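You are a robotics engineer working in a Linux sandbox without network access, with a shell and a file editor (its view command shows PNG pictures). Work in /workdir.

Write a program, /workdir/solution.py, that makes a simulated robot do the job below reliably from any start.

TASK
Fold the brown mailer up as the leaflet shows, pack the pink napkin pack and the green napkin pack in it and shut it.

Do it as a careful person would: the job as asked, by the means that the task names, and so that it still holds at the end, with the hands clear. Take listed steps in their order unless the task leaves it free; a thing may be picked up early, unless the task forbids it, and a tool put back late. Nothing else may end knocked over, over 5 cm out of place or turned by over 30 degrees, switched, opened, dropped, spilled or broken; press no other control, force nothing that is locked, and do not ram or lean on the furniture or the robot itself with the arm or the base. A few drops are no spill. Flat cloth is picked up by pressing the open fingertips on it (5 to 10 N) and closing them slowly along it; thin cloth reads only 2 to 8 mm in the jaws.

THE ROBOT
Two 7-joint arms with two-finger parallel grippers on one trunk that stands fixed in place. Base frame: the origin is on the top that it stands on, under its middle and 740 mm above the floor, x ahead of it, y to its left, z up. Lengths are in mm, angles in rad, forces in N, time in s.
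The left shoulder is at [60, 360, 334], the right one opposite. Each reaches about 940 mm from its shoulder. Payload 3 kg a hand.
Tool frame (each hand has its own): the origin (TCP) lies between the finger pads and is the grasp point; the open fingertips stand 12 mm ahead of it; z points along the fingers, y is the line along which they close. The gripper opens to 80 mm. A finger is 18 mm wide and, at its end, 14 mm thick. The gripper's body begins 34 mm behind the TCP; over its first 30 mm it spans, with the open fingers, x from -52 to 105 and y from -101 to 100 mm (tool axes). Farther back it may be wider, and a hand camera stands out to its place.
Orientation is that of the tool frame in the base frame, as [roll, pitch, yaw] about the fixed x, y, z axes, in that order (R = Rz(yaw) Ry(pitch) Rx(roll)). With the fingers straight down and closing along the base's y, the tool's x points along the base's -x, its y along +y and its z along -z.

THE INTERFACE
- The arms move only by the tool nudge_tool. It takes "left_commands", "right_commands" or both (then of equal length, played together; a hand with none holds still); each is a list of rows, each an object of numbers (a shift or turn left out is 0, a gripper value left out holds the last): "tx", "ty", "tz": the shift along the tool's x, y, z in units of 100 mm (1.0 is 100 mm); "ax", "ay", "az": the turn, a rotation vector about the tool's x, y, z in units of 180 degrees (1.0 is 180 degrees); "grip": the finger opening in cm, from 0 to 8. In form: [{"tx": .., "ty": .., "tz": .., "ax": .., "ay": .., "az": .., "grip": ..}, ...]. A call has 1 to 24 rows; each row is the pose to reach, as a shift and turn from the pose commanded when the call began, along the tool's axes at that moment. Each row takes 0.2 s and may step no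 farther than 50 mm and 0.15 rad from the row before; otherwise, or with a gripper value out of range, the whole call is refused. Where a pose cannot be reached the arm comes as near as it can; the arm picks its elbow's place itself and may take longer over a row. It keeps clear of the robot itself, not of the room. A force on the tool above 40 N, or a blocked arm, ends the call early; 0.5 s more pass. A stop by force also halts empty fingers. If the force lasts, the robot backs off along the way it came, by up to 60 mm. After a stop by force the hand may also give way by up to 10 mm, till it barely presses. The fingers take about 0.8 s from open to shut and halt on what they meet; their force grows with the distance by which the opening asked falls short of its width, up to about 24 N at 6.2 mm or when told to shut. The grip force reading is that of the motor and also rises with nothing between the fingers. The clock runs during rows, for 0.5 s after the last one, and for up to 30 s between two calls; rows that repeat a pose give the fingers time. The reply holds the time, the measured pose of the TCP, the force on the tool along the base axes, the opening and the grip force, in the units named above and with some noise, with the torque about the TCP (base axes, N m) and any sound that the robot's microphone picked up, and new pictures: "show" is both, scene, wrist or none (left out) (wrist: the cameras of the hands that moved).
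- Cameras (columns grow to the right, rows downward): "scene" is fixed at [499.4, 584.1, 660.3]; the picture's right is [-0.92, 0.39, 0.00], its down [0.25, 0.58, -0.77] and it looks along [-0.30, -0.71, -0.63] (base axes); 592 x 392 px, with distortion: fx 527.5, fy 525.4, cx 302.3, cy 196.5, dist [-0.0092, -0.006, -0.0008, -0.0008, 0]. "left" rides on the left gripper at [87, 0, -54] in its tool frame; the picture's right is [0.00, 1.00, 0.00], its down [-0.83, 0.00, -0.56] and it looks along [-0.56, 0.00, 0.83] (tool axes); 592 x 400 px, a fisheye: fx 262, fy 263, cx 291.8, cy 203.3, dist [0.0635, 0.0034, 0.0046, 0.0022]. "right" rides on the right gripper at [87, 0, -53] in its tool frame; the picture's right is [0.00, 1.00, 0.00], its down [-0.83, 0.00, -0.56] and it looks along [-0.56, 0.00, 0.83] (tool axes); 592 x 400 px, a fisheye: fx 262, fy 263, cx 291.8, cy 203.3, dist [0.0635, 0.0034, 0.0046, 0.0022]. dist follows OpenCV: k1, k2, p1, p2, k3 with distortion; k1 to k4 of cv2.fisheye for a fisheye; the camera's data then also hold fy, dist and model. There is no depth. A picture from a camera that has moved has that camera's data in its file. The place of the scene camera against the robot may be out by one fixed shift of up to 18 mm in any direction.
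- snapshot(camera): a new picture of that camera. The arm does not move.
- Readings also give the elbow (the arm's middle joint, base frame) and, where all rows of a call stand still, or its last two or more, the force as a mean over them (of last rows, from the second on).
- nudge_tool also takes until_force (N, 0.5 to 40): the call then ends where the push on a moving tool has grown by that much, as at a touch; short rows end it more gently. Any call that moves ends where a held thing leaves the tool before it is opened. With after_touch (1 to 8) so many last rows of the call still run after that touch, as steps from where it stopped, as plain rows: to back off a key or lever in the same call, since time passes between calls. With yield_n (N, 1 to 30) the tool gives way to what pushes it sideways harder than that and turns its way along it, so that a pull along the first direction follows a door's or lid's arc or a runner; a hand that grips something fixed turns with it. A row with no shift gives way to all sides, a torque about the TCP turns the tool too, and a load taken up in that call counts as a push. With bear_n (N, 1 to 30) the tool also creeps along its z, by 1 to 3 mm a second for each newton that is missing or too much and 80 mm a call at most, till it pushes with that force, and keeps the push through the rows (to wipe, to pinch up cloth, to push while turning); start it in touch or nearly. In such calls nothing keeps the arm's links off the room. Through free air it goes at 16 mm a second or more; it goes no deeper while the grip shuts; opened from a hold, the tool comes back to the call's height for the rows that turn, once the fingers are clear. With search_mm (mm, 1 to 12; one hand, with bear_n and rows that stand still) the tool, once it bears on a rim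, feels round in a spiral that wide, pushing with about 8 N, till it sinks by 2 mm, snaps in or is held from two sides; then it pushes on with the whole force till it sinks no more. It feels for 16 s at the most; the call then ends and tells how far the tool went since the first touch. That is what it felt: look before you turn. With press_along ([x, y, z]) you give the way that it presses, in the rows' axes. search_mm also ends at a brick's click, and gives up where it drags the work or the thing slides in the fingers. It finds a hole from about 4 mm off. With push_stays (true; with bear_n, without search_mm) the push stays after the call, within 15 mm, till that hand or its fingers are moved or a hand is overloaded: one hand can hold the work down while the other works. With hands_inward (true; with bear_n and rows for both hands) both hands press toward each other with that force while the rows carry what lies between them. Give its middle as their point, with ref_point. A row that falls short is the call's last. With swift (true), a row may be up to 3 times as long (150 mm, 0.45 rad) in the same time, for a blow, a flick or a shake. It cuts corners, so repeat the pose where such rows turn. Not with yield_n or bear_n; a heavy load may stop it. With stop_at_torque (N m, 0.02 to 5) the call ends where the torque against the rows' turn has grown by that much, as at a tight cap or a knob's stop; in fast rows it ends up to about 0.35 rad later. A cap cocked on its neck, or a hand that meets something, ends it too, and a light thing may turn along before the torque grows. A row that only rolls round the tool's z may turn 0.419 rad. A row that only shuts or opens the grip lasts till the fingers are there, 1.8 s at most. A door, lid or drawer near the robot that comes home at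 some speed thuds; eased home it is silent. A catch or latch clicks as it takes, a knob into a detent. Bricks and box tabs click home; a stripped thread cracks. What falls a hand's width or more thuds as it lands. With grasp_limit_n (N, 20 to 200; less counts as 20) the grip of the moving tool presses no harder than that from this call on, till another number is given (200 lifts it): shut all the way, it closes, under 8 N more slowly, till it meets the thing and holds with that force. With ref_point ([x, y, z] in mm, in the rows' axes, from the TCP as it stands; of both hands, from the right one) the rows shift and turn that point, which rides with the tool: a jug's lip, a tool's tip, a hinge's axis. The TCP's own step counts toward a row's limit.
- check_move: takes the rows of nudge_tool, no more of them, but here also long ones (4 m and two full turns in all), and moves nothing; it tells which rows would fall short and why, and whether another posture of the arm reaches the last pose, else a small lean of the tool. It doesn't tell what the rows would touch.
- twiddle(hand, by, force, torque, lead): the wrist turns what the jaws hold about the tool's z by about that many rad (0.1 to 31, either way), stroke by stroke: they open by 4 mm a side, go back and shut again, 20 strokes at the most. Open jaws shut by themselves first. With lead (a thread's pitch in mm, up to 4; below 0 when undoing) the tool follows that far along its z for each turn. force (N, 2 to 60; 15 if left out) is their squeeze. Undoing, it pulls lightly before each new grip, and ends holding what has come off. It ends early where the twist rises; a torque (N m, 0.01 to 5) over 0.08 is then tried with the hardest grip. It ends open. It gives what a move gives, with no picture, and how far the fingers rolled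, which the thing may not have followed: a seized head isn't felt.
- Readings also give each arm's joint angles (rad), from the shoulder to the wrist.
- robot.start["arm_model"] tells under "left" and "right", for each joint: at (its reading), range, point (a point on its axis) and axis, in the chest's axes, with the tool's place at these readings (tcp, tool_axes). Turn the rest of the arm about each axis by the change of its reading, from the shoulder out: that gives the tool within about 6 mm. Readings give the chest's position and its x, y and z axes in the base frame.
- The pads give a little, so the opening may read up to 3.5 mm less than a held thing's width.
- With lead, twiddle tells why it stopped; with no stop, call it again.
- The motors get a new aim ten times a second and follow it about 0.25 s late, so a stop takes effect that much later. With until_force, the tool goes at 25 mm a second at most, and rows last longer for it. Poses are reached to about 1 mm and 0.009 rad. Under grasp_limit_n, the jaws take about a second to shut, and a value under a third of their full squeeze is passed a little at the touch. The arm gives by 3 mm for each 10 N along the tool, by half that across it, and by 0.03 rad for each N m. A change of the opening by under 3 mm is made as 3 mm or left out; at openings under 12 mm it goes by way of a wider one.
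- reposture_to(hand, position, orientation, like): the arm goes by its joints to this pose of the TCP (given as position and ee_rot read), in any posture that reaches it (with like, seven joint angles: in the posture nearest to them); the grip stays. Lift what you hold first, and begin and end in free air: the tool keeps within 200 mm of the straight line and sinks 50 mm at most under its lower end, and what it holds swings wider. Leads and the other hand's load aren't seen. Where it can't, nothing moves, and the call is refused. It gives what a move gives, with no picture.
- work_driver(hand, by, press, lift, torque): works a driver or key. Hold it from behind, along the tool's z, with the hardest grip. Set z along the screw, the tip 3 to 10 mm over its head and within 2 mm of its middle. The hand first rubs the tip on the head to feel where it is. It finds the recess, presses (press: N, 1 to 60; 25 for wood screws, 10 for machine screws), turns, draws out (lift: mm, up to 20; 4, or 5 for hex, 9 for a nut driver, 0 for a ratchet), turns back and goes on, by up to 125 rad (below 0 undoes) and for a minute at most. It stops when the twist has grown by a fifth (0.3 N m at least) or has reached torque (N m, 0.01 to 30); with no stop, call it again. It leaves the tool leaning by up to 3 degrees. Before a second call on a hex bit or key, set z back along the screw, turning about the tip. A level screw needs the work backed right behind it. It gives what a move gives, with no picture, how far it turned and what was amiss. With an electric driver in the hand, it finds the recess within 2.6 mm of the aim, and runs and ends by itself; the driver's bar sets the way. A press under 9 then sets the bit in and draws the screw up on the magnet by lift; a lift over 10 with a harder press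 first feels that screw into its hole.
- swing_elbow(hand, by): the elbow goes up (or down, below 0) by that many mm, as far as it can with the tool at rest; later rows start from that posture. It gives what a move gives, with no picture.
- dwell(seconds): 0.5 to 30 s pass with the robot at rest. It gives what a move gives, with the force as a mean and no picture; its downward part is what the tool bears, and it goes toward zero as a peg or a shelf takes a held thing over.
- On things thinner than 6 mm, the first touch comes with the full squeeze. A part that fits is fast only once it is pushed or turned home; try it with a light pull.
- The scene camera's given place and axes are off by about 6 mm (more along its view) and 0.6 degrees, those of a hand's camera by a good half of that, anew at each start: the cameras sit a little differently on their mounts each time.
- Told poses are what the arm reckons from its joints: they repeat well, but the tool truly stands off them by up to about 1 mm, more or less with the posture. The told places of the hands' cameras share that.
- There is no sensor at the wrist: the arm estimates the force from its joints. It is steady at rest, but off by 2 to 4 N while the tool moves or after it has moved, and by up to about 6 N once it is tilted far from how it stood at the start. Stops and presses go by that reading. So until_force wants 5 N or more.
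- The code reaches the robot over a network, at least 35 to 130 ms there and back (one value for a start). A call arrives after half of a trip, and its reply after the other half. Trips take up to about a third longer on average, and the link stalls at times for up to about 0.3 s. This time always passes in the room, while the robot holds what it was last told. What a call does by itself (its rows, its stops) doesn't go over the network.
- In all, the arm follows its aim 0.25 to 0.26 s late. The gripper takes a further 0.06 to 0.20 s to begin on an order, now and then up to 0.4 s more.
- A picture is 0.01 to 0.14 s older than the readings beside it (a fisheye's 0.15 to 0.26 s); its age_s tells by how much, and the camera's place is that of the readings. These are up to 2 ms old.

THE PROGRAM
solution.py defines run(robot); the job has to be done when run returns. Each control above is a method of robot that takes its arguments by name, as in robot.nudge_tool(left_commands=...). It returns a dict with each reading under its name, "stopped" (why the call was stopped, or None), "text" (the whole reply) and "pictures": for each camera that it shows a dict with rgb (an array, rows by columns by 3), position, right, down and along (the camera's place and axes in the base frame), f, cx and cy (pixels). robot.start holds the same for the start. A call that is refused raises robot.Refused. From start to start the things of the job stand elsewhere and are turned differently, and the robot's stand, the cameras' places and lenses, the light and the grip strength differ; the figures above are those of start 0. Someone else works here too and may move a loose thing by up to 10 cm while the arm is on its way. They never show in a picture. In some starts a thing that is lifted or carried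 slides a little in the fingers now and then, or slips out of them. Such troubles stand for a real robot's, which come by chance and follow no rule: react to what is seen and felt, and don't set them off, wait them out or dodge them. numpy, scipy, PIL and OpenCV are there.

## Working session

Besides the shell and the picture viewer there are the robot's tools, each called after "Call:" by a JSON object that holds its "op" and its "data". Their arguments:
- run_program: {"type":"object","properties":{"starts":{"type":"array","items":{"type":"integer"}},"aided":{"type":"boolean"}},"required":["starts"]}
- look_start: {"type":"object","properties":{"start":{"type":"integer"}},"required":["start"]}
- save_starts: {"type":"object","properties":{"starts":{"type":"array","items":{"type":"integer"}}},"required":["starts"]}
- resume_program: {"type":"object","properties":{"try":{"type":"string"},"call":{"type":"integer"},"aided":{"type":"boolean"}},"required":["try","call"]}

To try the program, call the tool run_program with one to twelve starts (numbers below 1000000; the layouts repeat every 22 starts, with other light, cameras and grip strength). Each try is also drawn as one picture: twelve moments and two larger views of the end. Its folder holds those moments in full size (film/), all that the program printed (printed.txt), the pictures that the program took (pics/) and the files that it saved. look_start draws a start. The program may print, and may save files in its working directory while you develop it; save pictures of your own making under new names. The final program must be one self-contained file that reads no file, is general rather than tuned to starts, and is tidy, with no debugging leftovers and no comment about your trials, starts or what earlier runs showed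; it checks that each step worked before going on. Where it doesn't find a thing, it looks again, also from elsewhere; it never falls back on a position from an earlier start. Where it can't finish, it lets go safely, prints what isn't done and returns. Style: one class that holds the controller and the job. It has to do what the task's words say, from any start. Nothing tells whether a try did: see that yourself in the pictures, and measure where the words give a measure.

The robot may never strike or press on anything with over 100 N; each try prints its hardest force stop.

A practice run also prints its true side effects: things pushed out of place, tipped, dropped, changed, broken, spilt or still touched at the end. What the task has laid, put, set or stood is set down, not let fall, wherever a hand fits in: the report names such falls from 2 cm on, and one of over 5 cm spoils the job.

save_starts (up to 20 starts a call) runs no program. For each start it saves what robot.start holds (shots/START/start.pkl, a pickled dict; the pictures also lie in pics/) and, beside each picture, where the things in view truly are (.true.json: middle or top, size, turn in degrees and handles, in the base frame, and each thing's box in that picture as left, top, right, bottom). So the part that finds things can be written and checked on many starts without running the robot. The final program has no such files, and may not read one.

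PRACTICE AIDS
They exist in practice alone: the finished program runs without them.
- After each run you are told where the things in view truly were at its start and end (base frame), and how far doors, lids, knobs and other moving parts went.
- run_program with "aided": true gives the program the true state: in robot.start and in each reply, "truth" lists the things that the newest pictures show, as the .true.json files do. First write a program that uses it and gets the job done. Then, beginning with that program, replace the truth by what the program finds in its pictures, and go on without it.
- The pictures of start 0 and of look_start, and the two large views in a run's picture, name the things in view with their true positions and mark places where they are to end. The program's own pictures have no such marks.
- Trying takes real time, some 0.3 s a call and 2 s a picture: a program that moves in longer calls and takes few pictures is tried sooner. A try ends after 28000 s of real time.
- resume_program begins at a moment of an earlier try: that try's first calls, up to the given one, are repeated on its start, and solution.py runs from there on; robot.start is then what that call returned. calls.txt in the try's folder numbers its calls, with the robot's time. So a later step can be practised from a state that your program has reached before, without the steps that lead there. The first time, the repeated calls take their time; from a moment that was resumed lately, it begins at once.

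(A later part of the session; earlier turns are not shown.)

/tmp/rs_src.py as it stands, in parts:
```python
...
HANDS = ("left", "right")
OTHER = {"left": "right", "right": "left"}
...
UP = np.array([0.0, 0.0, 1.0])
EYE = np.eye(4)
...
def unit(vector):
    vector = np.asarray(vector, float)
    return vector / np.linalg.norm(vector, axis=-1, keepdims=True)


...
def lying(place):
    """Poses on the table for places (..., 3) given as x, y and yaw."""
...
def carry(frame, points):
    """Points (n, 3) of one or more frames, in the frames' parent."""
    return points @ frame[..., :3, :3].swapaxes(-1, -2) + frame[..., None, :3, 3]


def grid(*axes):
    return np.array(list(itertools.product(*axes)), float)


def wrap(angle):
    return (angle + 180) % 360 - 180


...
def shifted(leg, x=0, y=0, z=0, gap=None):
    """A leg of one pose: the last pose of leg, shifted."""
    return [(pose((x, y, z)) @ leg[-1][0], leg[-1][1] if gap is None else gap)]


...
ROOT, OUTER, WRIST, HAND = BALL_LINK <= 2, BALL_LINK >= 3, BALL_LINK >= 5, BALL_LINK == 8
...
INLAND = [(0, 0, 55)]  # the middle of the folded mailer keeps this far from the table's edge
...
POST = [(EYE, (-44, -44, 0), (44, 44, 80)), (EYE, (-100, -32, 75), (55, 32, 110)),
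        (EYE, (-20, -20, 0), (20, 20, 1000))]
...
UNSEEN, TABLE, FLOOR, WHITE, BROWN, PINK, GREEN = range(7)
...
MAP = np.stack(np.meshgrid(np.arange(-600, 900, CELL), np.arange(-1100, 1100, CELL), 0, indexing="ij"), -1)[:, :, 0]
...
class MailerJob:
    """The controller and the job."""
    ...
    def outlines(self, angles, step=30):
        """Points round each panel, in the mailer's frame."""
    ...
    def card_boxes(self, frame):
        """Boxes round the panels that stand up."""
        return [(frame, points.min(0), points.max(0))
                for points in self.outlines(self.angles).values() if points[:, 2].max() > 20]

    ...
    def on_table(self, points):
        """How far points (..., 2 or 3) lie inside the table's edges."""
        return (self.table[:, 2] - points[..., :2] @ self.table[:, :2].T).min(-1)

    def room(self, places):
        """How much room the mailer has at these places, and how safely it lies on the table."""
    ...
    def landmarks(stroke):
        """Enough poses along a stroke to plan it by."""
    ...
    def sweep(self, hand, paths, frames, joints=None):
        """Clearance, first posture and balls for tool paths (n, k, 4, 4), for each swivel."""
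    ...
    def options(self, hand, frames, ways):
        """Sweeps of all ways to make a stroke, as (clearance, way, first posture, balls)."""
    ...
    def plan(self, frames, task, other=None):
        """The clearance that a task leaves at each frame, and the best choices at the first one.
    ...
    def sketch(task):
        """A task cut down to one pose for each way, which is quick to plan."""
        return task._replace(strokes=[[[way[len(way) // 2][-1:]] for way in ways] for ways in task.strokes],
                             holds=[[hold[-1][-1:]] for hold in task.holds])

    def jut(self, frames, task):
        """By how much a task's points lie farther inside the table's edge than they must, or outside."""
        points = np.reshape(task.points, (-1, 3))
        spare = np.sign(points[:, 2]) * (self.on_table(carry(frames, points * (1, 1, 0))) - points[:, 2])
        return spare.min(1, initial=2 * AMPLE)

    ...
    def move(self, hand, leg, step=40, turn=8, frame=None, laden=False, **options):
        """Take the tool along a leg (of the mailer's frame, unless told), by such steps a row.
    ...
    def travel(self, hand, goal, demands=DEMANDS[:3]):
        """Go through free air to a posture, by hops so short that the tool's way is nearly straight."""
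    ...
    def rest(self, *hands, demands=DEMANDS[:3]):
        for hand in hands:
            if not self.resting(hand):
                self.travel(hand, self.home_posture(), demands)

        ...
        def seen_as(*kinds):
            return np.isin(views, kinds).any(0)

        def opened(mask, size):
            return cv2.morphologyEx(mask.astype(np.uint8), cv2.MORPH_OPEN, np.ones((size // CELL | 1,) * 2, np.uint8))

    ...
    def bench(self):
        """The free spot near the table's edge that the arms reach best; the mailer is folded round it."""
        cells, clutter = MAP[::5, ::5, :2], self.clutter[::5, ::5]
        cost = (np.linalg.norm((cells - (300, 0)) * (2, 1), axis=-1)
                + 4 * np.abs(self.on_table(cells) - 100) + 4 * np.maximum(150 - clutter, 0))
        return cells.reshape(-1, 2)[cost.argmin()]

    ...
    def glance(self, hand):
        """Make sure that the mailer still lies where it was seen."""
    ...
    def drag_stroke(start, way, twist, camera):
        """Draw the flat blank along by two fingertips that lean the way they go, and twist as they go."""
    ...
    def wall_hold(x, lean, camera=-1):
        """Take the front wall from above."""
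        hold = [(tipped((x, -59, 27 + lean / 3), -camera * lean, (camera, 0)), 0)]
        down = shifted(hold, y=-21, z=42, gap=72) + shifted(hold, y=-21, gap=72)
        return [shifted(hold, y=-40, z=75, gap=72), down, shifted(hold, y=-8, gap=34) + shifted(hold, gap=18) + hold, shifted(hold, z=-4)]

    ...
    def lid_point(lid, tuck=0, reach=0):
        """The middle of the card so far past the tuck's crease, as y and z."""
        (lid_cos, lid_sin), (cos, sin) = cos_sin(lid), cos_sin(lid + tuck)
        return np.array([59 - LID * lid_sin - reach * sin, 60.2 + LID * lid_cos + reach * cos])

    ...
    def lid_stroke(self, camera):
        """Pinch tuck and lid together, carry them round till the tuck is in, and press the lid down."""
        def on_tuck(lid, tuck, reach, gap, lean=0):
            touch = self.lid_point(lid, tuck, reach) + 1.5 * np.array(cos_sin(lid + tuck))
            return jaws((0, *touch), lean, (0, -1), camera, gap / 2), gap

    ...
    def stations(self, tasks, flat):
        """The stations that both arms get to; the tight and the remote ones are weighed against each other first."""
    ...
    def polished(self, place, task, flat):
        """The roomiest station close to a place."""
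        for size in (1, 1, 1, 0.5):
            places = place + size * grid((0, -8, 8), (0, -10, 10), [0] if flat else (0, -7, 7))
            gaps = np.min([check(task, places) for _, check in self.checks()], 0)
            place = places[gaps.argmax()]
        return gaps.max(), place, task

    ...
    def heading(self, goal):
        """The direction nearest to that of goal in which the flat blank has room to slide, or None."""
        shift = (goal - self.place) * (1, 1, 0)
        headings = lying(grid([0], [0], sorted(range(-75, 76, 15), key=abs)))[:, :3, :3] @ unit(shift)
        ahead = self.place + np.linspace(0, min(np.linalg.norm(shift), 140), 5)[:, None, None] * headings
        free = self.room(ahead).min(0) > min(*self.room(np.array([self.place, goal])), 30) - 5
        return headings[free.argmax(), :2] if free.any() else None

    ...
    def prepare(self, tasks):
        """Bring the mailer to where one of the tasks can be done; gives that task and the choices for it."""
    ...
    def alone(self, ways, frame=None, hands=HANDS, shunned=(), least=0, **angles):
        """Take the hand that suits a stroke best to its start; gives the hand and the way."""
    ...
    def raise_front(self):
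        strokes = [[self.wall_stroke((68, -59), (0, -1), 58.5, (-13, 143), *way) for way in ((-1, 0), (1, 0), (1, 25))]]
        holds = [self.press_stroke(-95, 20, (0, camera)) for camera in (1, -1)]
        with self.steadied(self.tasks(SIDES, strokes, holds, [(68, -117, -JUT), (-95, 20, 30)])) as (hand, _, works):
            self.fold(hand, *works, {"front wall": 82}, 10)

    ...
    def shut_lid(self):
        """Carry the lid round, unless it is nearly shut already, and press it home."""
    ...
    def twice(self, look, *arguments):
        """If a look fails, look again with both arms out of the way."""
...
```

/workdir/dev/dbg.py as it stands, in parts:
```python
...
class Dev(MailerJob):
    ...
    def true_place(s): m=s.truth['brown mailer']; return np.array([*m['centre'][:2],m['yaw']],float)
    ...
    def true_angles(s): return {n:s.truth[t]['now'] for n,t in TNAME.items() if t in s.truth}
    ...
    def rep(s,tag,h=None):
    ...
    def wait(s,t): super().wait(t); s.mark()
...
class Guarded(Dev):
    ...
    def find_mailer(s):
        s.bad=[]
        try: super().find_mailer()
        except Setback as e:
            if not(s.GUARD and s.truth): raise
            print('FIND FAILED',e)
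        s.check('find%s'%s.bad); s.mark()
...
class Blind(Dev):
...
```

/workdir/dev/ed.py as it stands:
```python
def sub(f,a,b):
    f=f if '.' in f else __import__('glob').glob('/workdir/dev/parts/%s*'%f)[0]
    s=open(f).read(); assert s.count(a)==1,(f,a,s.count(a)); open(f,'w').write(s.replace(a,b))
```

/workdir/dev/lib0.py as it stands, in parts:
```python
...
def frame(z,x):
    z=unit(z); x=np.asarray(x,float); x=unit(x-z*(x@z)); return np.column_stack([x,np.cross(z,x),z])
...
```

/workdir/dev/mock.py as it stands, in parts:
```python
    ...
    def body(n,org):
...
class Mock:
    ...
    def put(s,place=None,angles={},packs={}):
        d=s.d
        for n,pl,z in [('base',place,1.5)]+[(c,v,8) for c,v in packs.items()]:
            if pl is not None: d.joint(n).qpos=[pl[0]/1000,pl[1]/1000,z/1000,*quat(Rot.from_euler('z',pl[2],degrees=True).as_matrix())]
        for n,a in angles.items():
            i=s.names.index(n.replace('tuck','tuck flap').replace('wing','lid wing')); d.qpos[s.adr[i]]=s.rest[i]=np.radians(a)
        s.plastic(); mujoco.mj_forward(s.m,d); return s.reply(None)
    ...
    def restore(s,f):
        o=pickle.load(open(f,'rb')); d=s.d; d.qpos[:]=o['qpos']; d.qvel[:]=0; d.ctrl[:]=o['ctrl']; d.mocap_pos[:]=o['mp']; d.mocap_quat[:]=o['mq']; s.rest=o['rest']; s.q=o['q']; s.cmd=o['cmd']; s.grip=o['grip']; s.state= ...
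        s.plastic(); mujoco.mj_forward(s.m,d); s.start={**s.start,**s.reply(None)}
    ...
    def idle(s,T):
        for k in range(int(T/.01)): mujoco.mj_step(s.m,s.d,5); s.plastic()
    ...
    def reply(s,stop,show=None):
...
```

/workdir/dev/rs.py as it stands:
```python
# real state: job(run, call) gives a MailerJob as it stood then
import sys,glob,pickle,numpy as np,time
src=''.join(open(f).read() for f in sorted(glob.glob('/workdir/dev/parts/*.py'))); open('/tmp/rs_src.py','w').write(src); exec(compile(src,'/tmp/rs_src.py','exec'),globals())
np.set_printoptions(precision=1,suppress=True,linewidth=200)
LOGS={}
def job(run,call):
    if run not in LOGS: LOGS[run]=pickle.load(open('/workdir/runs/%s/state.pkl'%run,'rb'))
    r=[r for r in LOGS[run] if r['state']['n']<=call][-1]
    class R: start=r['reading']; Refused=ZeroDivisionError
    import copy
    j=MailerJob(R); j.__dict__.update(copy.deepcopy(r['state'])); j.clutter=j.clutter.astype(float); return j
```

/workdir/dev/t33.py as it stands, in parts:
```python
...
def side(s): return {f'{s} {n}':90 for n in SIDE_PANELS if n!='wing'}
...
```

View /workdir/v/a.png

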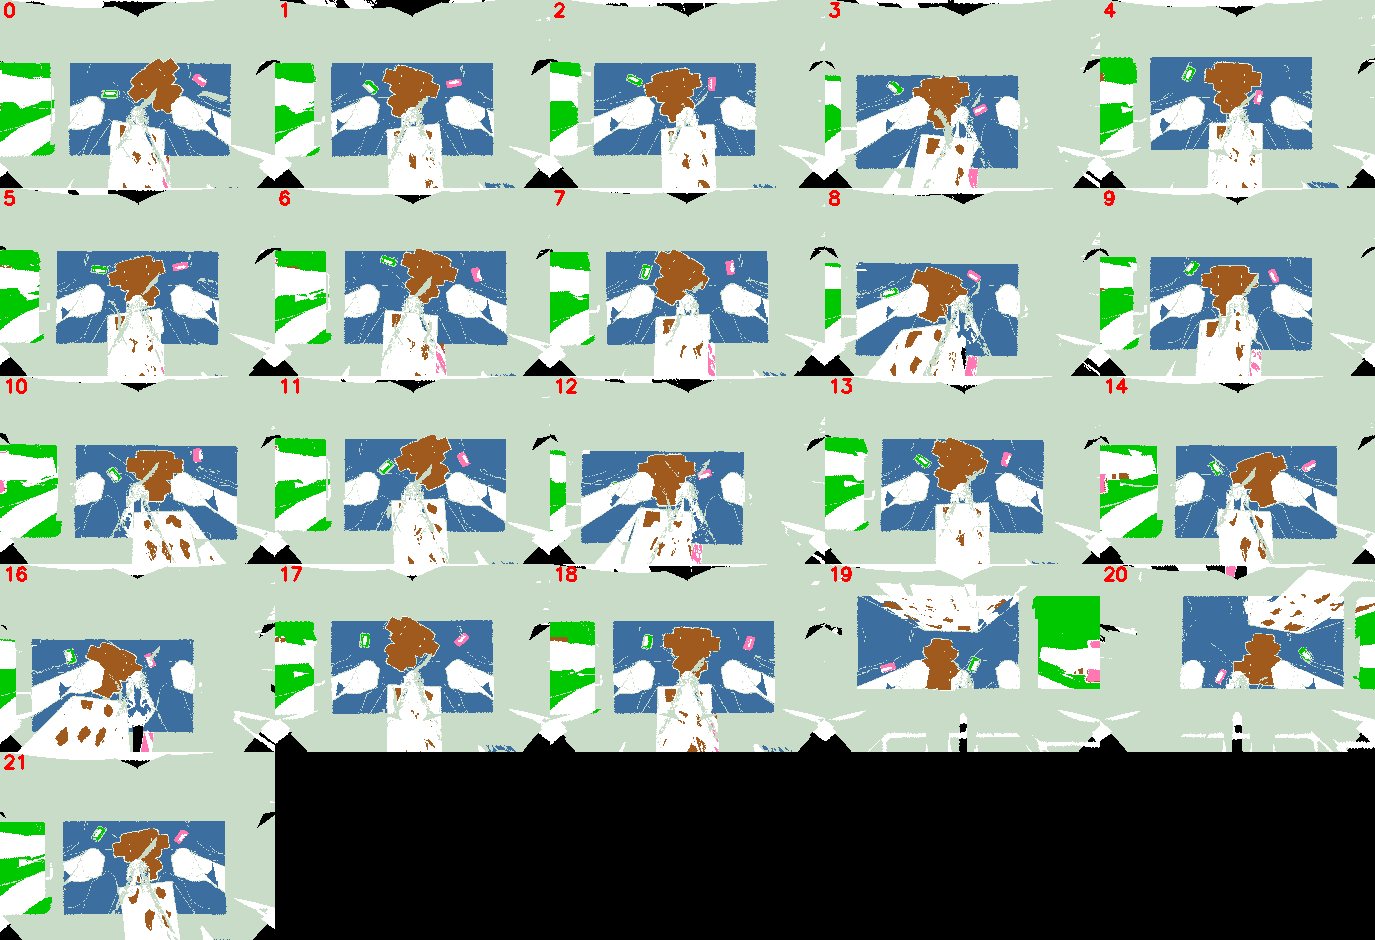

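```bash
cd /workdir/dev; python3 - <<'P'
from ed import sub
sub('4','''        flat = carry(np.linalg.inv(lying(self.place)), MAP)[..., :2]
''','''        beside = MAP[(opened(seen_as(GREEN) & ~seen_as(FLOOR), 30) > 0) & (self.on_table(MAP) < -60)]
        self.neighbours = [(EYE, beside.min(0) - 99 * UP, beside.max(0) + 5 * UP)] if len(beside) else []
        flat = carry(np.linalg.inv(lying(self.place)), MAP)[..., :2]
''')
sub('4','''"""Find the table's edges, and what else stands on it."""''','''"""Find the table's edges, the green table beside it, and what else stands on it."""''')
sub('1','''        self.seen_angles = dict(self.angles)
        self.packed = {}
''','''        self.neighbours = []
''')
sub('1','''        self.packs = {}
''','''        self.seen_angles = dict(self.angles)
        self.packs, self.packed = {}, {}
''')
sub('2','BALL_RADIUS[OUTER], POST) - 4,','BALL_RADIUS[OUTER], POST + self.neighbours) - 4,')
# tasks may suppose other folds
sub('1','''# so far inside the table's edge (below 0: outside of it), and the side of the mailer that is worked on.
Task = namedtuple("Task", "hand strokes holds points side", defaults=((), (), None))''','''# so far inside the table's edge (below 0: outside of it), the side of the mailer that is worked on, and
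# the folds that the arm has to keep clear of, where they are not the present ones.
Task = namedtuple("Task", "hand strokes holds points side folds", defaults=((), (), None, {}))''')
sub('2','''    def sweep(self, hand, paths, frames, joints=None):''','''    def sweep(self, hand, paths, frames, joints=None, folds=()):''')
sub('2','''        boxes = self.card_boxes(EYE)
''','''        boxes = self.card_boxes(EYE, folds)
''')
sub('2','''    def card_boxes(self, frame):
        """Boxes round the panels that stand up."""
        return [(frame, points.min(0), points.max(0))
                for points in self.outlines(self.angles).values() if points[:, 2].max() > 20]''','''    def card_boxes(self, frame, folds=()):
        """Boxes round the panels that stand up."""
        return [(frame, points.min(0), points.max(0))
                for points in self.outlines(self.angles | dict(folds)).values() if points[:, 2].max() > 20]''')
sub('2','''    def options(self, hand, frames, ways):''','''    def options(self, hand, frames, ways, folds=()):''')
sub('2','''self.landmarks(way), frames[:, None])
            least = np.minimum(least, 1.5''','''self.landmarks(way), frames[:, None], None, folds)
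            least = np.minimum(least, 1.5''')
sub('2','work = [self.options(hand, frames, ways) for ways in strokes]','work = [self.options(hand, frames, ways, task.folds) for ways in strokes]')
sub('6','''shunned=(), least=0, **angles):''','''shunned=(), least=0):''')
sub('6','''        now, self.angles = self.angles, {**self.angles, **angles}
        plans = [(*self.plan(mailer[None], Task(hand, [ways])), hand) for hand in hands]
        self.angles = now
''','''        plans = [(*self.plan(mailer[None], Task(hand, [ways])), hand) for hand in hands]
''')
sub('6','''    # ---------------------------------------------------------------- folding
''','''    def unsteadied(self, ways, **folds):
        """Take one hand to the start of a stroke on the mailer; gives the hand and the way."""
        (hand, *_), (_, (way, joints)) = self.prepare([Task(hand, [ways], (), INLAND, None, folds) for hand in HANDS])
        self.rest(OTHER[hand])
        self.travel(hand, joints)
        self.glance(hand)
        return hand, way

    # ---------------------------------------------------------------- folding
''')
sub('6','''self.alone(ways, tuck=100)
        self.glance(hand)
''','''self.unsteadied(ways, tuck=100)
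''')
sub('6','''self.alone(ways, lid=90, tuck=90)
        self.glance(hand)
''','''self.unsteadied(ways, lid=90, tuck=90)
''')
sub('6','''        return [(hand, self.wall_hold(x, 0, camera)) for hand in HANDS for x in spots for camera in (-1, 1)]''','''        return [(hand, self.wall_hold(x, 0, camera)) for hand in HANDS for x in spots for camera in (-1, 1)]''')
P
grep -n "sys.version\|python" /workdir/runs/066_start41/printed.txt | head -2
cat > t51.py <<'P'
from rs import *
j=job('066_start41',201); j.neighbours=[(EYE,np.array([-98,-1100,-99.]),np.array([646,-596,5.]))]; j.failures=[]
print(j.place,j.bench(),j.room(j.place[None]))
class Stop(Exception): pass
def st(tasks): j.T=tasks; raise Stop
j.steadied=st
try: j.raise_front()
except Stop: pass
t=time.time()
for gap,place,task in itertools.islice(j.stations(j.T,True),8):
    print(round(gap),place,task.hand,task.side,'room',j.room(place[None]),'heading',j.heading(place),round(time.time()-t))
P
python3 t51.py
```

```text
[ 385.7 -375.3  -97.9] [ 300 -350] [34.]
```

```bash
cd /workdir/dev; cat > t52.py <<'P'
from rs import *
j=job('066_start41',201); j.neighbours=[(EYE,np.array([-98,-1100,-99.]),np.array([646,-596,5.]))]; j.failures=[]
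class Stop(Exception): pass
def st(tasks): j.T=tasks; raise Stop
j.steadied=st
try: j.raise_front()
except Stop: pass
for yaw in range(-135,16,10):
    P=grid(range(200,640,15),range(-436,-250,12),[yaw]); P=P[(j.room(P)>-10)]
    out=[]
    for T in j.T:
        Q=P[j.jut(lying(P),T)>2]
        if not len(Q): continue
        g=j.plan(lying(Q),j.sketch(T))[0]; Q=Q[g>3]
        if not len(Q): continue
        g=np.minimum(j.plan(lying(Q),T)[0],j.room(Q)+10); k=g.argmax()
        if g[k]>3: out.append('%s/%s n%d best %.0f at %s x %d..%d y %d..%d'%(T.hand[0],T.side[0],(g>5).sum(),g[k],Q[k][:2],Q[g>3,0].min(),Q[g>3,0].max(),Q[g>3,1].min(),Q[g>3,1].max()))
    print(yaw,out,flush=True)
P
time python3 t52.py
```

```text
-135 []
-125 []
-115 []
-105 []
-95 []
-85 ['r/r n4 best 8 at [ 440. -400.] x 440..470 y -412..-400']
-75 ['r/r n18 best 23 at [ 455. -400.] x 410..500 y -424..-388']
-65 ['r/r n28 best 16 at [ 530. -376.] x 395..545 y -388..-364']
-55 ['r/r n0 best 5 at [ 380. -352.] x 380..575 y -352..-352']
-45 []
-35 []
-25 []
-15 []
-5 []
5 []
15 []
real	0m22.283s
user	0m22.098s
sys	0m0.360s
```

```bash
cd /workdir/dev; cat > t53.py <<'P'
from rs import *
import re
def arr(s): return np.array([float(v) for v in re.findall(r'-?\d+\.?\d*',s)])
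rows=[]
for d in sorted(glob.glob('/workdir/runs/066_*')):
    L=[l for l in open(d+'/log.txt') if re.match(r'drag|  alone drag|\d+ find|Setback',l)]
    for i,l in enumerate(L):
        if not l.startswith('  alone drag'): continue
        v=arr(L[i-1]); p,g=v[:3],v[3:6]; st=arr(l.split(']')[0]); lon=160 if "'least': 8" in l else 80
        f=next(x for x in L[i+1:] if 'find' in x); q=arr(f.split('] [')[1].split(']')[0])
        ln=min(1.7*np.hypot(*(g-p)[:2])+5,lon); tw=np.clip(4*wrap(g[2]-p[2]),-ln/2.5,ln/2.5)
        R=lying(p)[:2,:2]; mv=(q-p)[:2]@R; h=unit((g-p)[:2]@R)
        # heading may be deflected: take the motion's own direction when long
        if np.linalg.norm(mv)>25: h=unit(mv)
        mid=st[:2]+.3*ln*h; lever=np.cross(np.append(mid-(0,55),0),np.append(h,0))[2]
        rows.append((ln,tw,lever,np.linalg.norm(mv),wrap(q[2]-p[2]),'stretch' if l.split()[2] in l.split('shunned')[1] else '',d[-2:],l.split()[2][0]))
for r in rows: print('%s %s len %.0f tw %.0f lever %.0f -> moved %.0f turned %.1f %s'%(r[6],r[7],*r[:6]))
A=np.array([(r[1],r[2]*r[0]/1e3) for r in rows]); b=np.array([r[4] for r in rows]); c=np.linalg.lstsq(A,b,rcond=None)[0]; print(c.tolist(),np.std(A@c-b),np.std(b))
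P
python3 t53.py
```

```text
25 r len 160 tw 0 lever -50 -> moved 83 turned -2.4 
25 r len 160 tw 0 lever -54 -> moved 64 turned -2.5 
30 r len 160 tw 0 lever -25 -> moved 81 turned -1.1 
30 r len 160 tw 0 lever -60 -> moved 108 turned -6.2 
31 r len 160 tw 0 lever -68 -> moved 80 turned -5.8 
31 r len 95 tw 0 lever -3 -> moved 38 turned 0.4 
32 l len 160 tw 0 lever 42 -> moved 77 turned 1.6 
32 l len 99 tw 0 lever 44 -> moved 45 turned 1.0 
34 r len 160 tw 0 lever -50 -> moved 79 turned -2.5 
34 r len 160 tw 0 lever -70 -> moved 72 turned -2.8 
36 l len 160 tw 0 lever 19 -> moved 98 turned 1.0 
36 l len 160 tw 0 lever 22 -> moved 113 turned 1.9 
38 r len 160 tw 0 lever -24 -> moved 95 turned -1.7 
38 r len 160 tw 0 lever -61 -> moved 77 turned -3.3 
38 r len 60 tw 0 lever -6 -> moved 33 turned -0.6 
41 r len 160 tw 60 lever -88 -> moved 148 turned 7.7 
41 l len 160 tw 60 lever -121 -> moved 170 turned 18.6 stretch
41 l len 160 tw 0 lever -95 -> moved 141 turned -3.8 stretch
41 l len 160 tw 0 lever -120 -> moved 127 turned -7.0 stretch
41 r len 160 tw 0 lever -64 -> moved 116 turned -3.4 stretch
41 r len 160 tw 0 lever -23 -> moved 104 turned -13.5 stretch
42 l len 160 tw 0 lever 100 -> moved 104 turned 6.7 
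42 l len 160 tw -60 lever 106 -> moved 108 turned -3.1 
42 l len 160 tw -60 lever 43 -> moved 132 turned -15.7 
42 l len 160 tw 0 lever -4 -> moved 29 turned -0.1 
42 l len 160 tw 0 lever -5 -> moved 14 turned -0.1 
42 l len 160 tw 0 lever -5 -> moved 8 turned 0.1 
42 l len 160 tw 0 lever -1 -> moved 71 turned 0.1 
42 l len 160 tw 0 lever -0 -> moved 65 turned -0.1 
42 l len 160 tw 0 lever -1 -> moved 65 turned -0.5 
42 l len 160 tw 0 lever -5 -> moved 6 turned 0.0 
42 l len 160 tw 0 lever -54 -> moved 2 turned -0.1 
42 l len 160 tw 0 lever -54 -> moved 3 turned -0.4 
42 l len 160 tw 0 lever -52 -> moved 61 turned -2.6 
43 r len 80 tw 0 lever 33 -> moved 2 turned 0.0 
43 r len 80 tw 0 lever 33 -> moved 8 turned 0.4 
43 l len 160 tw 0 lever 32 -> moved 66 turned 2.2 
43 l len 93 tw 0 lever 13 -> moved 49 turned 1.2 
63 r len 160 tw 60 lever -88 -> moved 159 turned 9.5 
63 l len 160 tw 60 lever -122 -> moved 173 turned 18.3 stretch
63 l len 160 tw 0 lever -93 -> moved 141 turned -4.2 stretch
63 l len 160 tw 0 lever -93 -> moved 128 turned -4.4 stretch
63 r len 160 tw 0 lever -69 -> moved 127 turned -5.1 stretch
63 r len 160 tw 0 lever -28 -> moved 125 turned -4.6 stretch
63 r len 39 tw 0 lever 1 -> moved 36 turned 0.3 stretch
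63 r len 32 tw 0 lever -1 -> moved 29 turned -0.6 
64 l len 160 tw 0 lever 99 -> moved 86 turned 7.7 
64 l len 160 tw -60 lever 143 -> moved 127 turned -1.0 
64 l len 160 tw -60 lever 86 -> moved 150 turned -14.3 
64 l len 160 tw 0 lever 48 -> moved 124 turned 5.1 
64 l len 160 tw 0 lever -4 -> moved 2 turned -0.1 
64 l len 160 tw 0 lever -4 -> moved 18 turned -0.1 
64 l len 160 tw 0 lever -4 -> moved 25 turned 0.0 
64 l len 160 tw 0 lever -1 -> moved 76 turned -0.4 
64 l len 160 tw 0 lever -2 -> moved 106 turned -0.6 
[0.2832459358406444, 0.37439513433589755] 2.995943554504009 5.850796089083354
```

```bash
cd /workdir/dev; python3 - <<'P'
from ed import sub
sub('6','turn <= np.minimum(way / 12, 45)','turn <= np.clip(way / 12, 30, 45)')
sub('6','self.polished(place, task, flat) if','self.polished(place, task) if')
sub('6','def polished(self, place, task, flat):','def polished(self, place, task):')
sub('6','(0, -10, 10), [0] if flat else (0, -7, 7))','(0, -10, 10), (0, -7, 7))')
sub('6','''            twist = np.clip(4 * wrap(goal[2] - self.place[2]), -length / 2.5, length / 2.5)
            way = length * heading @ frame[:2, :2]
            starts = grid((0, -40, 40), (0, 50, 110, 170, 200), [0]) - (*0.3 * way, 0)
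            starts = starts[self.on_table(carry(frame, starts + (*way, 0))) > 25]
            ways = [self.drag_stroke(start[:2], way, twist, camera) for start in starts for camera in (-1, 1)]
''','''            way, widest = length * heading @ frame[:2, :2], np.clip(length / 2.5, longest / 4, 64)
            middles = grid((0, -40, 40), (0, 50, 110, 170, 200), [0])
            middles = middles[self.on_table(carry(frame, middles + (*0.7 * way, 0))) > 25, :2]
            swerves = (middles - (0, 55)) @ (way[1], -way[0]) / 2700
            twists = np.clip(3.5 * (turn - swerves), -widest, widest)
            ways = [self.drag_stroke(middle - 0.3 * way, way, twist, camera)
                    for middle, twist in zip(middles, twists) for camera in (-1, 1)]
''')
sub('6','''        frame, heading = lying(self.place), self.heading(goal)
''','''        frame, heading, turn = lying(self.place), self.heading(goal), wrap(goal[2] - self.place[2])
''')
sub('6','(*(0.55 * length * heading), twist / 6)','(*(0.65 * length * heading), np.clip(turn, -widest / 4, widest / 4))')
sub('6','''        The fingertips slip for up to half of their way and for most of their twist. They judder, and may be
        stopped, where an arm stretches out on its way, so the other arm is preferred.''','''        The fingertips slip for up to half of their way and for most of their twist, and a blank that is
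        drawn off its middle swerves. They judder, and may be stopped, where an arm stretches out on its way,
        so the other arm is preferred.''')
sub('6','''                break
            self.find_mailer()
        raise''','''                break
            self.twice(self.find_mailer)
        raise''')
sub('5','''        lid, tuck = self.angles["lid"], self.angles["tuck"]
        start = [on_tuck(lid, tuck, 30, 70)]''','''        lid, tuck = (2, 64) if self.angles["lid"] < 15 else (self.angles["lid"], self.angles["tuck"])
        start = [on_tuck(lid, tuck, 30, 70)]''')
P
sed -i "s/(f!='view': print('  alone'/&/" dbg.py; sed -n 1,60p mock.py | cut -c1-260; ls ck; grep -l "shut_lid\|lid_stroke" *.py
```

```text
"""Own stand-in for the robot: floating compliant hands + card physics, kinematic arms for clearances."""
import numpy as np, mujoco, pickle, json, cv2, copy
from scipy.spatial.transform import Rotation as Rot
from scipy.spatial import ConvexHull
import kin
from kin import fk, ik, logR, box, cyl
def mir(P): return [(-x,y) for x,y in P]
def sym(P): return P+mir(P)[::-1]
def rect(x0,x1,y0,y1): return [(x0,y0),(x1,y0),(x1,y1),(x0,y1)]
EAR=[(94.8,65),(145,65),(148,68),(148,98),(124,112),(94.8,114)]
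WING=[(86,121),(98,125),(113,136),(126,152),(134.5,168),(134.5,206),(86,224)]
def panels():
    P={'base':(None,None,None,rect(-98.2,98.2,-59,59)),
     'front wall':('base',(0,-59),(-1,0),rect(-94.8,94.8,-117.5,-59)),
     'back wall':('base',(0,59),(1,0),rect(-94.8,94.8,59,117.7)),
     'lid':('back wall',(0,117.7),(1,0),rect(-86,86,117.7,232.3)),
     'tuck flap':('lid',(0,232.3),(1,0),sym([(80.5,232.3),(80.5,264),(75,278),(61,284)]))}
    for s,n in ((1,'right'),(-1,'left')):
        f=lambda Q:[(s*x,y) for x,y in Q]
        P[n+' front ear']=('front wall',(s*94.8,-88),(0,-s),f([(x,-y) for x,y in EAR]))
        P[n+' back ear']=('back wall',(s*94.8,88),(0,-s),f(EAR))
        P[n+' outer wall']=('base',(s*98.2,0),(0,-s),f(rect(98.2,157.3,-59.3,59.3)))
        P[n+' wall top']=(n+' outer wall',(s*157.3,0),(0,-s),f(rect(157.3,164.2,-55,55)))
        P[n+' inner wall']=(n+' wall top',(s*164.2,0),(0,-s),f([(164.2,-55),(219.5,-52.5),(219.5,52.5),(164.2,55)]))
        P[n+' lid wing']=('lid',(s*86,175),(0,-s),f(WING))
    return P
PAN=panels()
PAR=dict(k=0.0062,yld=13.,fr=0.0,dens=10.,mu_t=.5,mu_c=.5,mu_f=.8,soft=1,tau=2.)   # k: Nm/rad per mm of crease
def fm(a): return ' '.join('%.6g'%x for x in np.ravel(a))
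def build(par):
    meshes=[]
    def mesh(P):
        meshes.append('<mesh name="m%d" vertex="%s"/>'%(len(meshes),fm(np.array(P)/1000))); return 'm%d'%(len(meshes)-1)
    def body(n,org):
        pa,pv,ax,poly=PAN[n]; o=np.array([*(pv or (0,0)),1.5]); poly=np.array(poly,float)
        s='<body name="%s" pos="%s">'%(n,fm((o-org)/1000))
        if pa:
            L=np.ptp(poly@np.array(ax,float))
            s+='<joint name="%s" axis="%g %g 0" stiffness="%g" damping="%g" armature="3e-5" frictionloss="%g" solimpfriction="0.99 0.999 0.001" solreffriction="0.004 1"/>'%(n,*ax,par['k']*L,par['k']*L*.06,par['fr']*L)
        else: s+='<freejoint name="base"/>'
        V=np.array([[x,y,z] for x,y in poly for z in (0,3)])-o
        if len(poly)==4 and len(set(poly[:,0]))==2 and len(set(poly[:,1]))==2:
            g='type="box" pos="%s" size="%s"'%(fm(V.mean(0)/1000),fm(np.ptp(V,axis=0)/2000))
        else: g='type="mesh" mesh="%s"'%mesh(V)
        s+='<geom name="%s" %s density="%g" friction="%g" contype="1" conaffinity="7"/>'%(n,g,par['dens']/.003,par['mu_c'])
        B=lambda x0,x1,y0,y1:'<geom name="%s %g %g" type="box" pos="%s" size="%s" density="%g" friction="%g" contype="1" conaffinity="7"/>'%(n,x0,y0,fm((np.array([x0+x1,y0+y1,3])/2-o)/1000),fm(np.abs([x1-x0,y1-y0,3])/2000),par['dens']/.003,par['mu_c'])
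        if n=='base':
            s=s.replace('size="0.0982','size="0.0895')
            for k in (1,-1): s+=B(k*94,k*98.2,-59,59)+''.join(B(k*89.5,k*94,*y) for y in ((-59,-43),(-18.5,18.5),(43,59)))
        if 'inner' in n:
            k=np.sign(pv[0]); s+=B(k*219.5,k*224.2,20,41)+B(k*219.5,k*224.2,-41,-20)
        return s+''.join(body(c,o) for c in PAN if PAN[c][0]==n)+'</body>'
    W=body('base',np.zeros(3)); A='';E=''
    for n in ('pink','green'):
        W+='<body name="%s"><freejoint name="%s"/><geom name="%s" type="box" size=".0525 .026 .008" mass=".6" friction=".5" contype="1" conaffinity="7"/></body>'%(n,n,n)
    for h in ('left','right'):
        W+='<body name="%s_aim" mocap="true"><site name="%s_aim"/></body>'%(h,h)
        W+='<body name="%s_hand" gravcomp="1"><freejoint name="%s"/><inertial pos="0 0 0" mass="3" diaginertia=".03 .03 .03"/><site name="%s"/>'%(h,h,h)
        for i,P in enumerate(kin.HAND): W+='<geom name="%s_%s" type="mesh" mesh="%s" contype="2" conaffinity="4" friction=".5"/>'%(h,['palm','block','cam','stalk'][i],mesh(P))
        for k in (1,-1):
B.pkl
F.pkl
L.pkl
S1.pkl
S2.pkl
T.pkl
TK.pkl
W1.pkl
W2.pkl
creasing.pkl
end.pkl
folding.pkl
laying.pkl
packing.pkl
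raising.pkl
rolling.pkl
shutting.pkl
dryjob.py
x6.py
```

```bash
cd /workdir/dev; sed -n 60,260p mock.py | cut -c1-240 | grep -n "def \|class \|__main__" ; sed -n '/^class Mock/,/def links/p' mock.py | cut -c1-260 | head -50; cat x6.py; ls -la ck/shutting.pkl; ls mrun* run*.py 2>/dev/null
```

```text
16:def quat(R): return Rot.from_matrix(R).as_quat(scalar_first=True)
18:class Refused(Exception): pass
19:class Mock:
21:    def __init__(s,start,par=None,pose=None,edge=None,warn=12):
56:    def load(s,run,t):
71:    def put(s,place=None,angles={},packs={}):
78:    def aim(s,h,p,R):
80:    def links(s,h):
83:    def force(s,h):
86:    def plastic(s):
95:    def clear(s):
109:    def dump(s,f,state=None): pickle.dump(dict(state=state,bore=s.bore,qpos=s.d.qpos.copy(),ctrl=s.d.ctrl.copy(),mp=s.d.mocap_pos.copy(),mq=s.d.mocap_quat.copy(),rest=s.rest.copy(),q=dict(s.q),cmd=dict(s.cmd),grip=dict(s.grip)),open(f,'wb')
110:    def restore(s,f):
113:    def advance(s,A,B,T=.2,until=None,f0=None):
121:    def solve(s,h,p,R):
126:    def nudge_tool(s,left_commands=None,right_commands=None,show=None,until_force=None,bear_n=None,**kw):
152:    def idle(s,T):
154:    def dwell(s,seconds): s.idle(min(seconds,8)); return s.reply(None)
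155:    def snapshot(s,camera): return s.reply(None)
156:    def reposture_to(s,hand,position,orientation,like=None):
164:    def reply(s,stop,show=None):
177:    def touched(s):
179:    def render(s,views=((200,35),(-90,89.9)),size=440,span=620,arms=True):
class Mock:
    Refused=Refused
    def __init__(s,start,par=None,pose=None,edge=None,warn=12):
        s.lay=start%22; s.par={**PAR,**(par or {})}; s.m=m=mujoco.MjModel.from_xml_string(build(s.par)); s.d=d=mujoco.MjData(m); s.warn=warn; s.edge=edge or EDGE[start%22]
        a=m.joint('base').dofadr[0]; m.dof_damping[a:a+6]=[2,2,2,.02,.02,.02]; mujoco.mj_setConst(m,d)
        st=pickle.load(open(f'/workdir/shots/{start}/start.pkl','rb'))
        T={t['name']:t for k in (start%22,start%22+22) for t in json.load(open(f'/workdir/shots/{k}/pics/000_scene.true.json'))['things']}
        for n,k in (('base','brown mailer'),('pink','pink napkin pack'),('green','green napkin pack')):
            c,y=list(T[k]['centre']),T[k]['yaw']
            if n=='base':
                c[2]=1.5
                if pose is not None: c[:2],y=pose[:2],pose[2]
            d.joint(n).qpos=[*np.array(c)/1000,*quat(Rot.from_euler('z',y,degrees=True).as_matrix())]
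        d.mocap_pos[m.body('table').mocapid[0]]=[((edge or EDGE[start%22])-380)/1000,0,-.015]
        s.q={};s.cmd={};s.grip={}
        for h in ('left','right'):
            s.q[h]=np.array(st[h+'_joint angles']); F=fk(h,s.q[h])[8]; s.cmd[h]=(F[:3,3],F[:3,:3]); s.grip[h]=80
            d.joint(h).qpos=[*F[:3,3]/1000,*quat(F[:3,:3])]; s.aim(h,*s.cmd[h])
            for k in (1,-1): d.joint(f'{h}_f{k}').qpos=.04; d.actuator(f'{h}_f{k}').ctrl=.04
            s.links(h)
        s.names=[n for n in PAN if n!='base']; s.adr=np.array([m.joint(n).qposadr[0] for n in s.names]); s.vadr=np.array([m.joint(n).dofadr[0] for n in s.names])
        s.rest=np.zeros(len(s.names))
        gid=lambda p:[i for i in range(m.ngeom) if m.geom(i).name.startswith(p)]
        arm={h:[i for i in gid(h+'_') ] for h in ('left','right')}; nm=lambda i:m.geom(i).name
        s.pairs=[(a,b) for a in arm['left'] for b in arm['right'] if not('_l0' in nm(a) and '_l0' in nm(b))]
        card=[m.geom(n).id for n in PAN]
        for h in arm:
            for a in arm[h]:
                n=nm(a)[len(h):]
                if n[:3] in('_l0','_l1','_l2'): continue
                s.pairs+=[(a,b) for b in gid('post')]
                if n[:2]!='_f': s.pairs.append((a,m.geom('table').id))
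                if n[:3] not in ('_l3','_l4'): s.pairs+=[(a,b) for b in gid(h+'_l0')+gid(h+'_l1')+gid(h+'_l2')]
                if n[:2]=='_l': s.pairs+=[(a,b) for b in card]
        s.pairs=np.array(s.pairs)
        s.bore={}; s.locked=set(); s.frames=[]; s.log={}; s.touch={}; s.low={}; s.ncall=0; s.faces={}
        mujoco.mj_forward(m,d); s.start={**s.reply(None),'pictures':st['pictures'],'arm_model':st['arm_model']}
    def load(s,run,t):
        import glob
        st={};T={}
        for r in pickle.load(open(glob.glob(f'/workdir/runs/{run}*')[0]+'/log.pkl','rb')):
            if r.get('time_s',0)<=t+.01: st.update(r); T.update({x['name']:x for x in r.get('truth',[])})
        d=s.d
        for n,k in (('base','brown mailer'),('pink','pink napkin pack'),('green','green napkin pack')):
            if k in T: d.joint(n).qpos=[*np.array(T[k]['centre'][:2])/1000,.0015 if n=='base' else T[k]['centre'][2]/1000,*quat(Rot.from_euler('z',T[k]['yaw'],degrees=True).as_matrix())]
        for i,n in enumerate(s.names): d.qpos[s.adr[i]]=s.rest[i]=np.radians(T.get('brown mailer '+n,{}).get('now',0))
        for h in s.q:
            s.q[h]=np.array(st[h+'_joint angles']); p=np.array(st[h+'_position']); R=Rot.from_euler('xyz',st[h+'_ee_rot']).as_matrix(); s.cmd[h]=(p,R); s.grip[h]=g=st[h+'_gripper_width']
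            d.joint(h).qpos=[*p/1000,*quat(R)]; s.aim(h,p,R); s.links(h)
            for k in (1,-1): d.joint(f'{h}_f{k}').qpos=g/2000; d.actuator(f'{h}_f{k}').ctrl=g/2000
def run(robot):
    j=Aided(robot); j.VERB=2
    try:
        for k in (1,2):
            sides=[s for s in HANDS if j.angles[s+' wing']<60]
            if sides: j.fold_wing(sides); j.find_mailer(); j.mark('W%d'%(3-len(sides)))
        if j.angles['tuck']<15: j.kink_tuck(); j.find_mailer(); j.mark('TK')
        if j.angles['tuck']<50: j.fold_tuck(); j.find_mailer(); j.mark('T')
        if j.mock: j.note(robot.put(None,{"left wing":92,"right wing":92}))
        j.shut_lid(); j.wait(5); j.find_mailer(); j.rep('end')
    finally: j.flush()
-rw-r--r-- 1 agent agent 1656207 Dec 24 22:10 ck/shutting.pkl
```

```bash
cd /workdir/dev; sed -n 130,137p mock.py | cut -c1-300; sed -n 145,154p mock.py | cut -c1-300;  sed -n 169,171p mock.py | cut -c1-400; cat > t54.py <<'P'
import sys,glob,pickle,numpy as np,time,mujoco
from mock import *
ns={}; src=''.join(open(f).read() for f in sorted(glob.glob('parts/*.py')))+open('dbg.py').read(); exec(compile(src,'/tmp/t54src.py','exec'),ns); globals().update({k:v for k,v in ns.items() if k[0]!='_' and k not in('fk',)})
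def setup(lid=2,tuck=63,mass=.03,par=None):
    r=Mock(0,par=par,warn=-99); r.restore('ck/shutting.pkl'); m=r.m
    for n in ('pink','green'): b=m.body(n).id; m.body_inertia[b]*=mass/m.body_mass[b]; m.body_mass[b]=mass
    a=m.joint('base').dofadr[0]; m.dof_damping[a:a+6]=[.3,.3,.3,.002,.002,.002]
    q=r.d.qpos.copy(); mujoco.mj_setConst(m,r.d); r.d.qpos[:]=q
    r.put(None,{'lid':lid,'tuck flap':tuck,'left lid wing':88,'right lid wing':88}); r.idle(1); r.start.update(r.reply(None)); r.state=None
    j=Blind(r); j.NOTOUR=1; j.place=j.true_place(); j.table=np.array([(1,0,396),(-1,0,342),(0,1,550),(0,-1,736)],float); j.clutter[:]=999; j.angles.update(j.true_angles()); j.VERB=1; j.locked={'left','right'}
    return r,j
if __name__=='__main__':
    r,j=setup(); print(j.place,{k:round(v) for k,v in j.angles.items()})
    t=time.time(); j.shut_lid(); j.wait(3); j.rep('end'); print(time.time()-t)
P
python3 t54.py 2>&1 | tail -20
```

```text
    def put(s,place=None,angles={},packs={}):
        d=s.d
        for n,pl,z in [('base',place,1.5)]+[(c,v,8) for c,v in packs.items()]:
            if pl is not None: d.joint(n).qpos=[pl[0]/1000,pl[1]/1000,z/1000,*quat(Rot.from_euler('z',pl[2],degrees=True).as_matrix())]
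        for n,a in angles.items():
            i=s.names.index(n.replace('tuck','tuck flap').replace('wing','lid wing')); d.qpos[s.adr[i]]=s.rest[i]=np.radians(a)
        s.plastic(); mujoco.mj_forward(s.m,d); return s.reply(None)
    def aim(s,h,p,R):
    def plastic(s):
        q=s.d.qpos[s.adr]; y=np.radians(s.par['yld']); w=np.maximum(y,.405*np.abs(q))
        s.rest+=(np.clip(s.rest,q-w,q+w)-s.rest)*.01/s.par['tau']
        e=s.rest-q
        if s.par['soft']: e=e*y/np.maximum(y,np.abs(s.rest)*.68)
        s.m.qpos_spring[s.adr]=q+np.clip(e,-y,y)
        if s.par.get('lock'):
            for i,n in enumerate(s.names):
                if 'wall' in n or 'ear' in n: s.m.qpos_spring[s.adr[i]]=s.rest[i]=np.pi/2; s.m.jnt_stiffness[s.m.joint(n).id]=20; s.m.dof_damping[s.vadr[i]]=1
    def clear(s):
    def restore(s,f):
        o=pickle.load(open(f,'rb')); d=s.d; d.qpos[:]=o['qpos']; d.qvel[:]=0; d.ctrl[:]=o['ctrl']; d.mocap_pos[:]=o['mp']; d.mocap_quat[:]=o['mq']; s.rest=o['rest']; s.q=o['q']; s.cmd=o['cmd']; s.grip=o['grip']; s.state=o['state']; s.bore=o['bore']
        s.plastic(); mujoco.mj_forward(s.m,d); s.start={**s.start,**s.reply(None)}
Traceback (most recent call last):
  File "/workdir/dev/t54.py", line 13, in <module>
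    r,j=setup(); print(j.place,{k:round(v) for k,v in j.angles.items()})
        ~~~~~^^
  File "/workdir/dev/t54.py", line 9, in setup
    r.put(None,{'lid':lid,'tuck flap':tuck,'left lid wing':88,'right lid wing':88}); r.idle(1); r.start.update(r.reply(None)); r.state=None
    ~~~~~^^^^^^^^^^^^^^^^^^^^^^^^^^^^^^^^^^^^^^^^^^^^^^^^^^^^^^^^^^^^^^^^^^^^^^^^^^
  File "/workdir/dev/mock.py", line 135, in put
    i=s.names.index(n.replace('tuck','tuck flap').replace('wing','lid wing')); d.qpos[s.adr[i]]=s.rest[i]=np.radians(a)
ValueError: 'tuck flap flap' is not in list
```

```bash
cd /workdir/dev; sed -i "s/'tuck flap':tuck,'left lid wing':88,'right lid wing':88/'tuck':tuck,'left wing':88,'right wing':88/; s/Mock(0,par=par,/Mock(0,par={'lock':1,**(par or {})},/" t54.py; python3 t54.py 2>&1 | tail -20 | cut -c1-250
```

```text
[ 289.8  -39.9 -118.3] {'base': 0, 'front wall': 90, 'back wall': 90, 'lid': 2, 'tuck': 63, 'left front ear': 90, 'left back ear': 90, 'left outer wall': 90, 'left wall top': 90, 'left inner wall': 90, 'left wing': 88, 'right front ear': 90, 'right b
prepared right side None [ 289.8  -39.9 -118.3] hold [] way [0] cpu0 gap 33
2 shut_lid M+0+0+0 fw=90 bw=90 ld=2 t=71 lfe=90 lbe=90 low=90 lwt=90 liw=90 lw=88 rfe=90 rbe=90 row=90 rwt=90 riw=90 rw=88 |r F-0,-0,1 w70.0
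3 mount M+0+0+0 ld=12 t=130 |r F0,-3,11 w27.1 e3
5 ride M+0+12+0 ld=73 t=107 |r F0,-2,5 w35.9 e2
6 shut_lid M+0+10+0 ld=84 t=95 |r F-0,2,24 w70.3 e7
8 away M+0+8+0 ld=73 t=100 |r F0,0,0 w70.0
9 end M-0+8+0 ld=65
10.70508360862732
```

```bash
cd /workdir/dev; cat > t55.py <<'P'
from t54 import *
for est,dy,yld in (((8,71),2,9),((2,64),2,9),((2,64),-3,9),((2,64),6,9)):
    r,j=setup(par=dict(yld=yld,mu_f=1.0,mu_t=.4)); j.place[:2]+=lying(j.place)[:2,1]*dy; print('est',est,'dy',dy)
    st=MailerJob.lid_stroke
    import inspect,textwrap
    code=textwrap.dedent(inspect.getsource(st)) if 0 else None
    w=j.lid_stroke(1); hand,way=j.unsteadied([j.lid_stroke(c) for c in (1,-1)],lid=90,tuck=90)
    above,start,mount,ride,*_=way
    d=np.append(0,j.lid_point(*est,30)-j.lid_point(2,64,30)); above,start=shifted(above,*d),shifted(start,*d)
    j.VERB=0; j.move(hand,above+start,step=8); j.rep('start',hand); j.shown=dict(j.true_angles())
    for p in mount: j.move(hand,[p],step=4); j.rep('mount',hand)
P
python3 t55.py 2>&1 | grep -v prepared | sed 's/fw=90 bw=90//; s/lfe.*rw=88//' | cut -c1-150
```

```text
est (8, 71) dy 2
2 start M-0-2+0 tilt2  ld=3 t=84  |r F-0,-1,2 w70.1
3 mount M-0-2+0 tilt4 t=90 |r F0,-1,2 w60.1
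4 mount M+0-2+0 tilt3 ld=4 t=103 |r F0,-1,4 w44.1
5 mount M-0-2+0 tilt1 t=116 |r F-0,-1,5 w33.2
6 mount M+0-2+0 ld=8 t=129 |r F-0,-1,6 w26.9 e2
est (2, 64) dy 2
2 start M-0-2+0  ld=2 t=72  |r F-0,-0,1 w70.0
3 mount M-0-2+0 ld=5 t=83 |r F-0,-0,2 w60.0
4 mount M-0-2+0 ld=8 t=102 |r F-0,-1,7 w44.2 e2
5 mount M-0-2+0 ld=10 t=122 |r F0,-2,9 w33.2 e3
6 mount M-0-2+0 t=131 |r F-0,-1,7 w26.9 e2
est (2, 64) dy -3
2 start M-0+3+0 tilt1  ld=2 t=74  |r F-0,-0,1 w70.0
3 mount M-0+3+0 ld=5 t=83 |r F-0,-0,2 w60.0
4 mount M-0+3+0 ld=8 t=99 |r F-0,-1,5 w44.1 e2
5 mount M-0+3+0 ld=10 t=115 |r F-0,-1,7 w33.2 e2
6 mount M-0+3+0 ld=13 t=130 |r F-0,-2,8 w26.9 e2
est (2, 64) dy 6
2 start M-0-6+0  ld=2 t=70  |r F0,-0,1 w70.0
3 mount M-0-6+0 ld=6 t=82 |r F0,-0,2 w60.0
4 mount M-0-6+0 ld=8 t=104 |r F0,-2,9 w44.2 e3
5 mount M-0-6+0 ld=11 t=130 |r F0,-2,12 w33.3 e4
6 mount M-0-6+0 ld=9 t=136 |r F-0,-2,8 w26.9 e2
```

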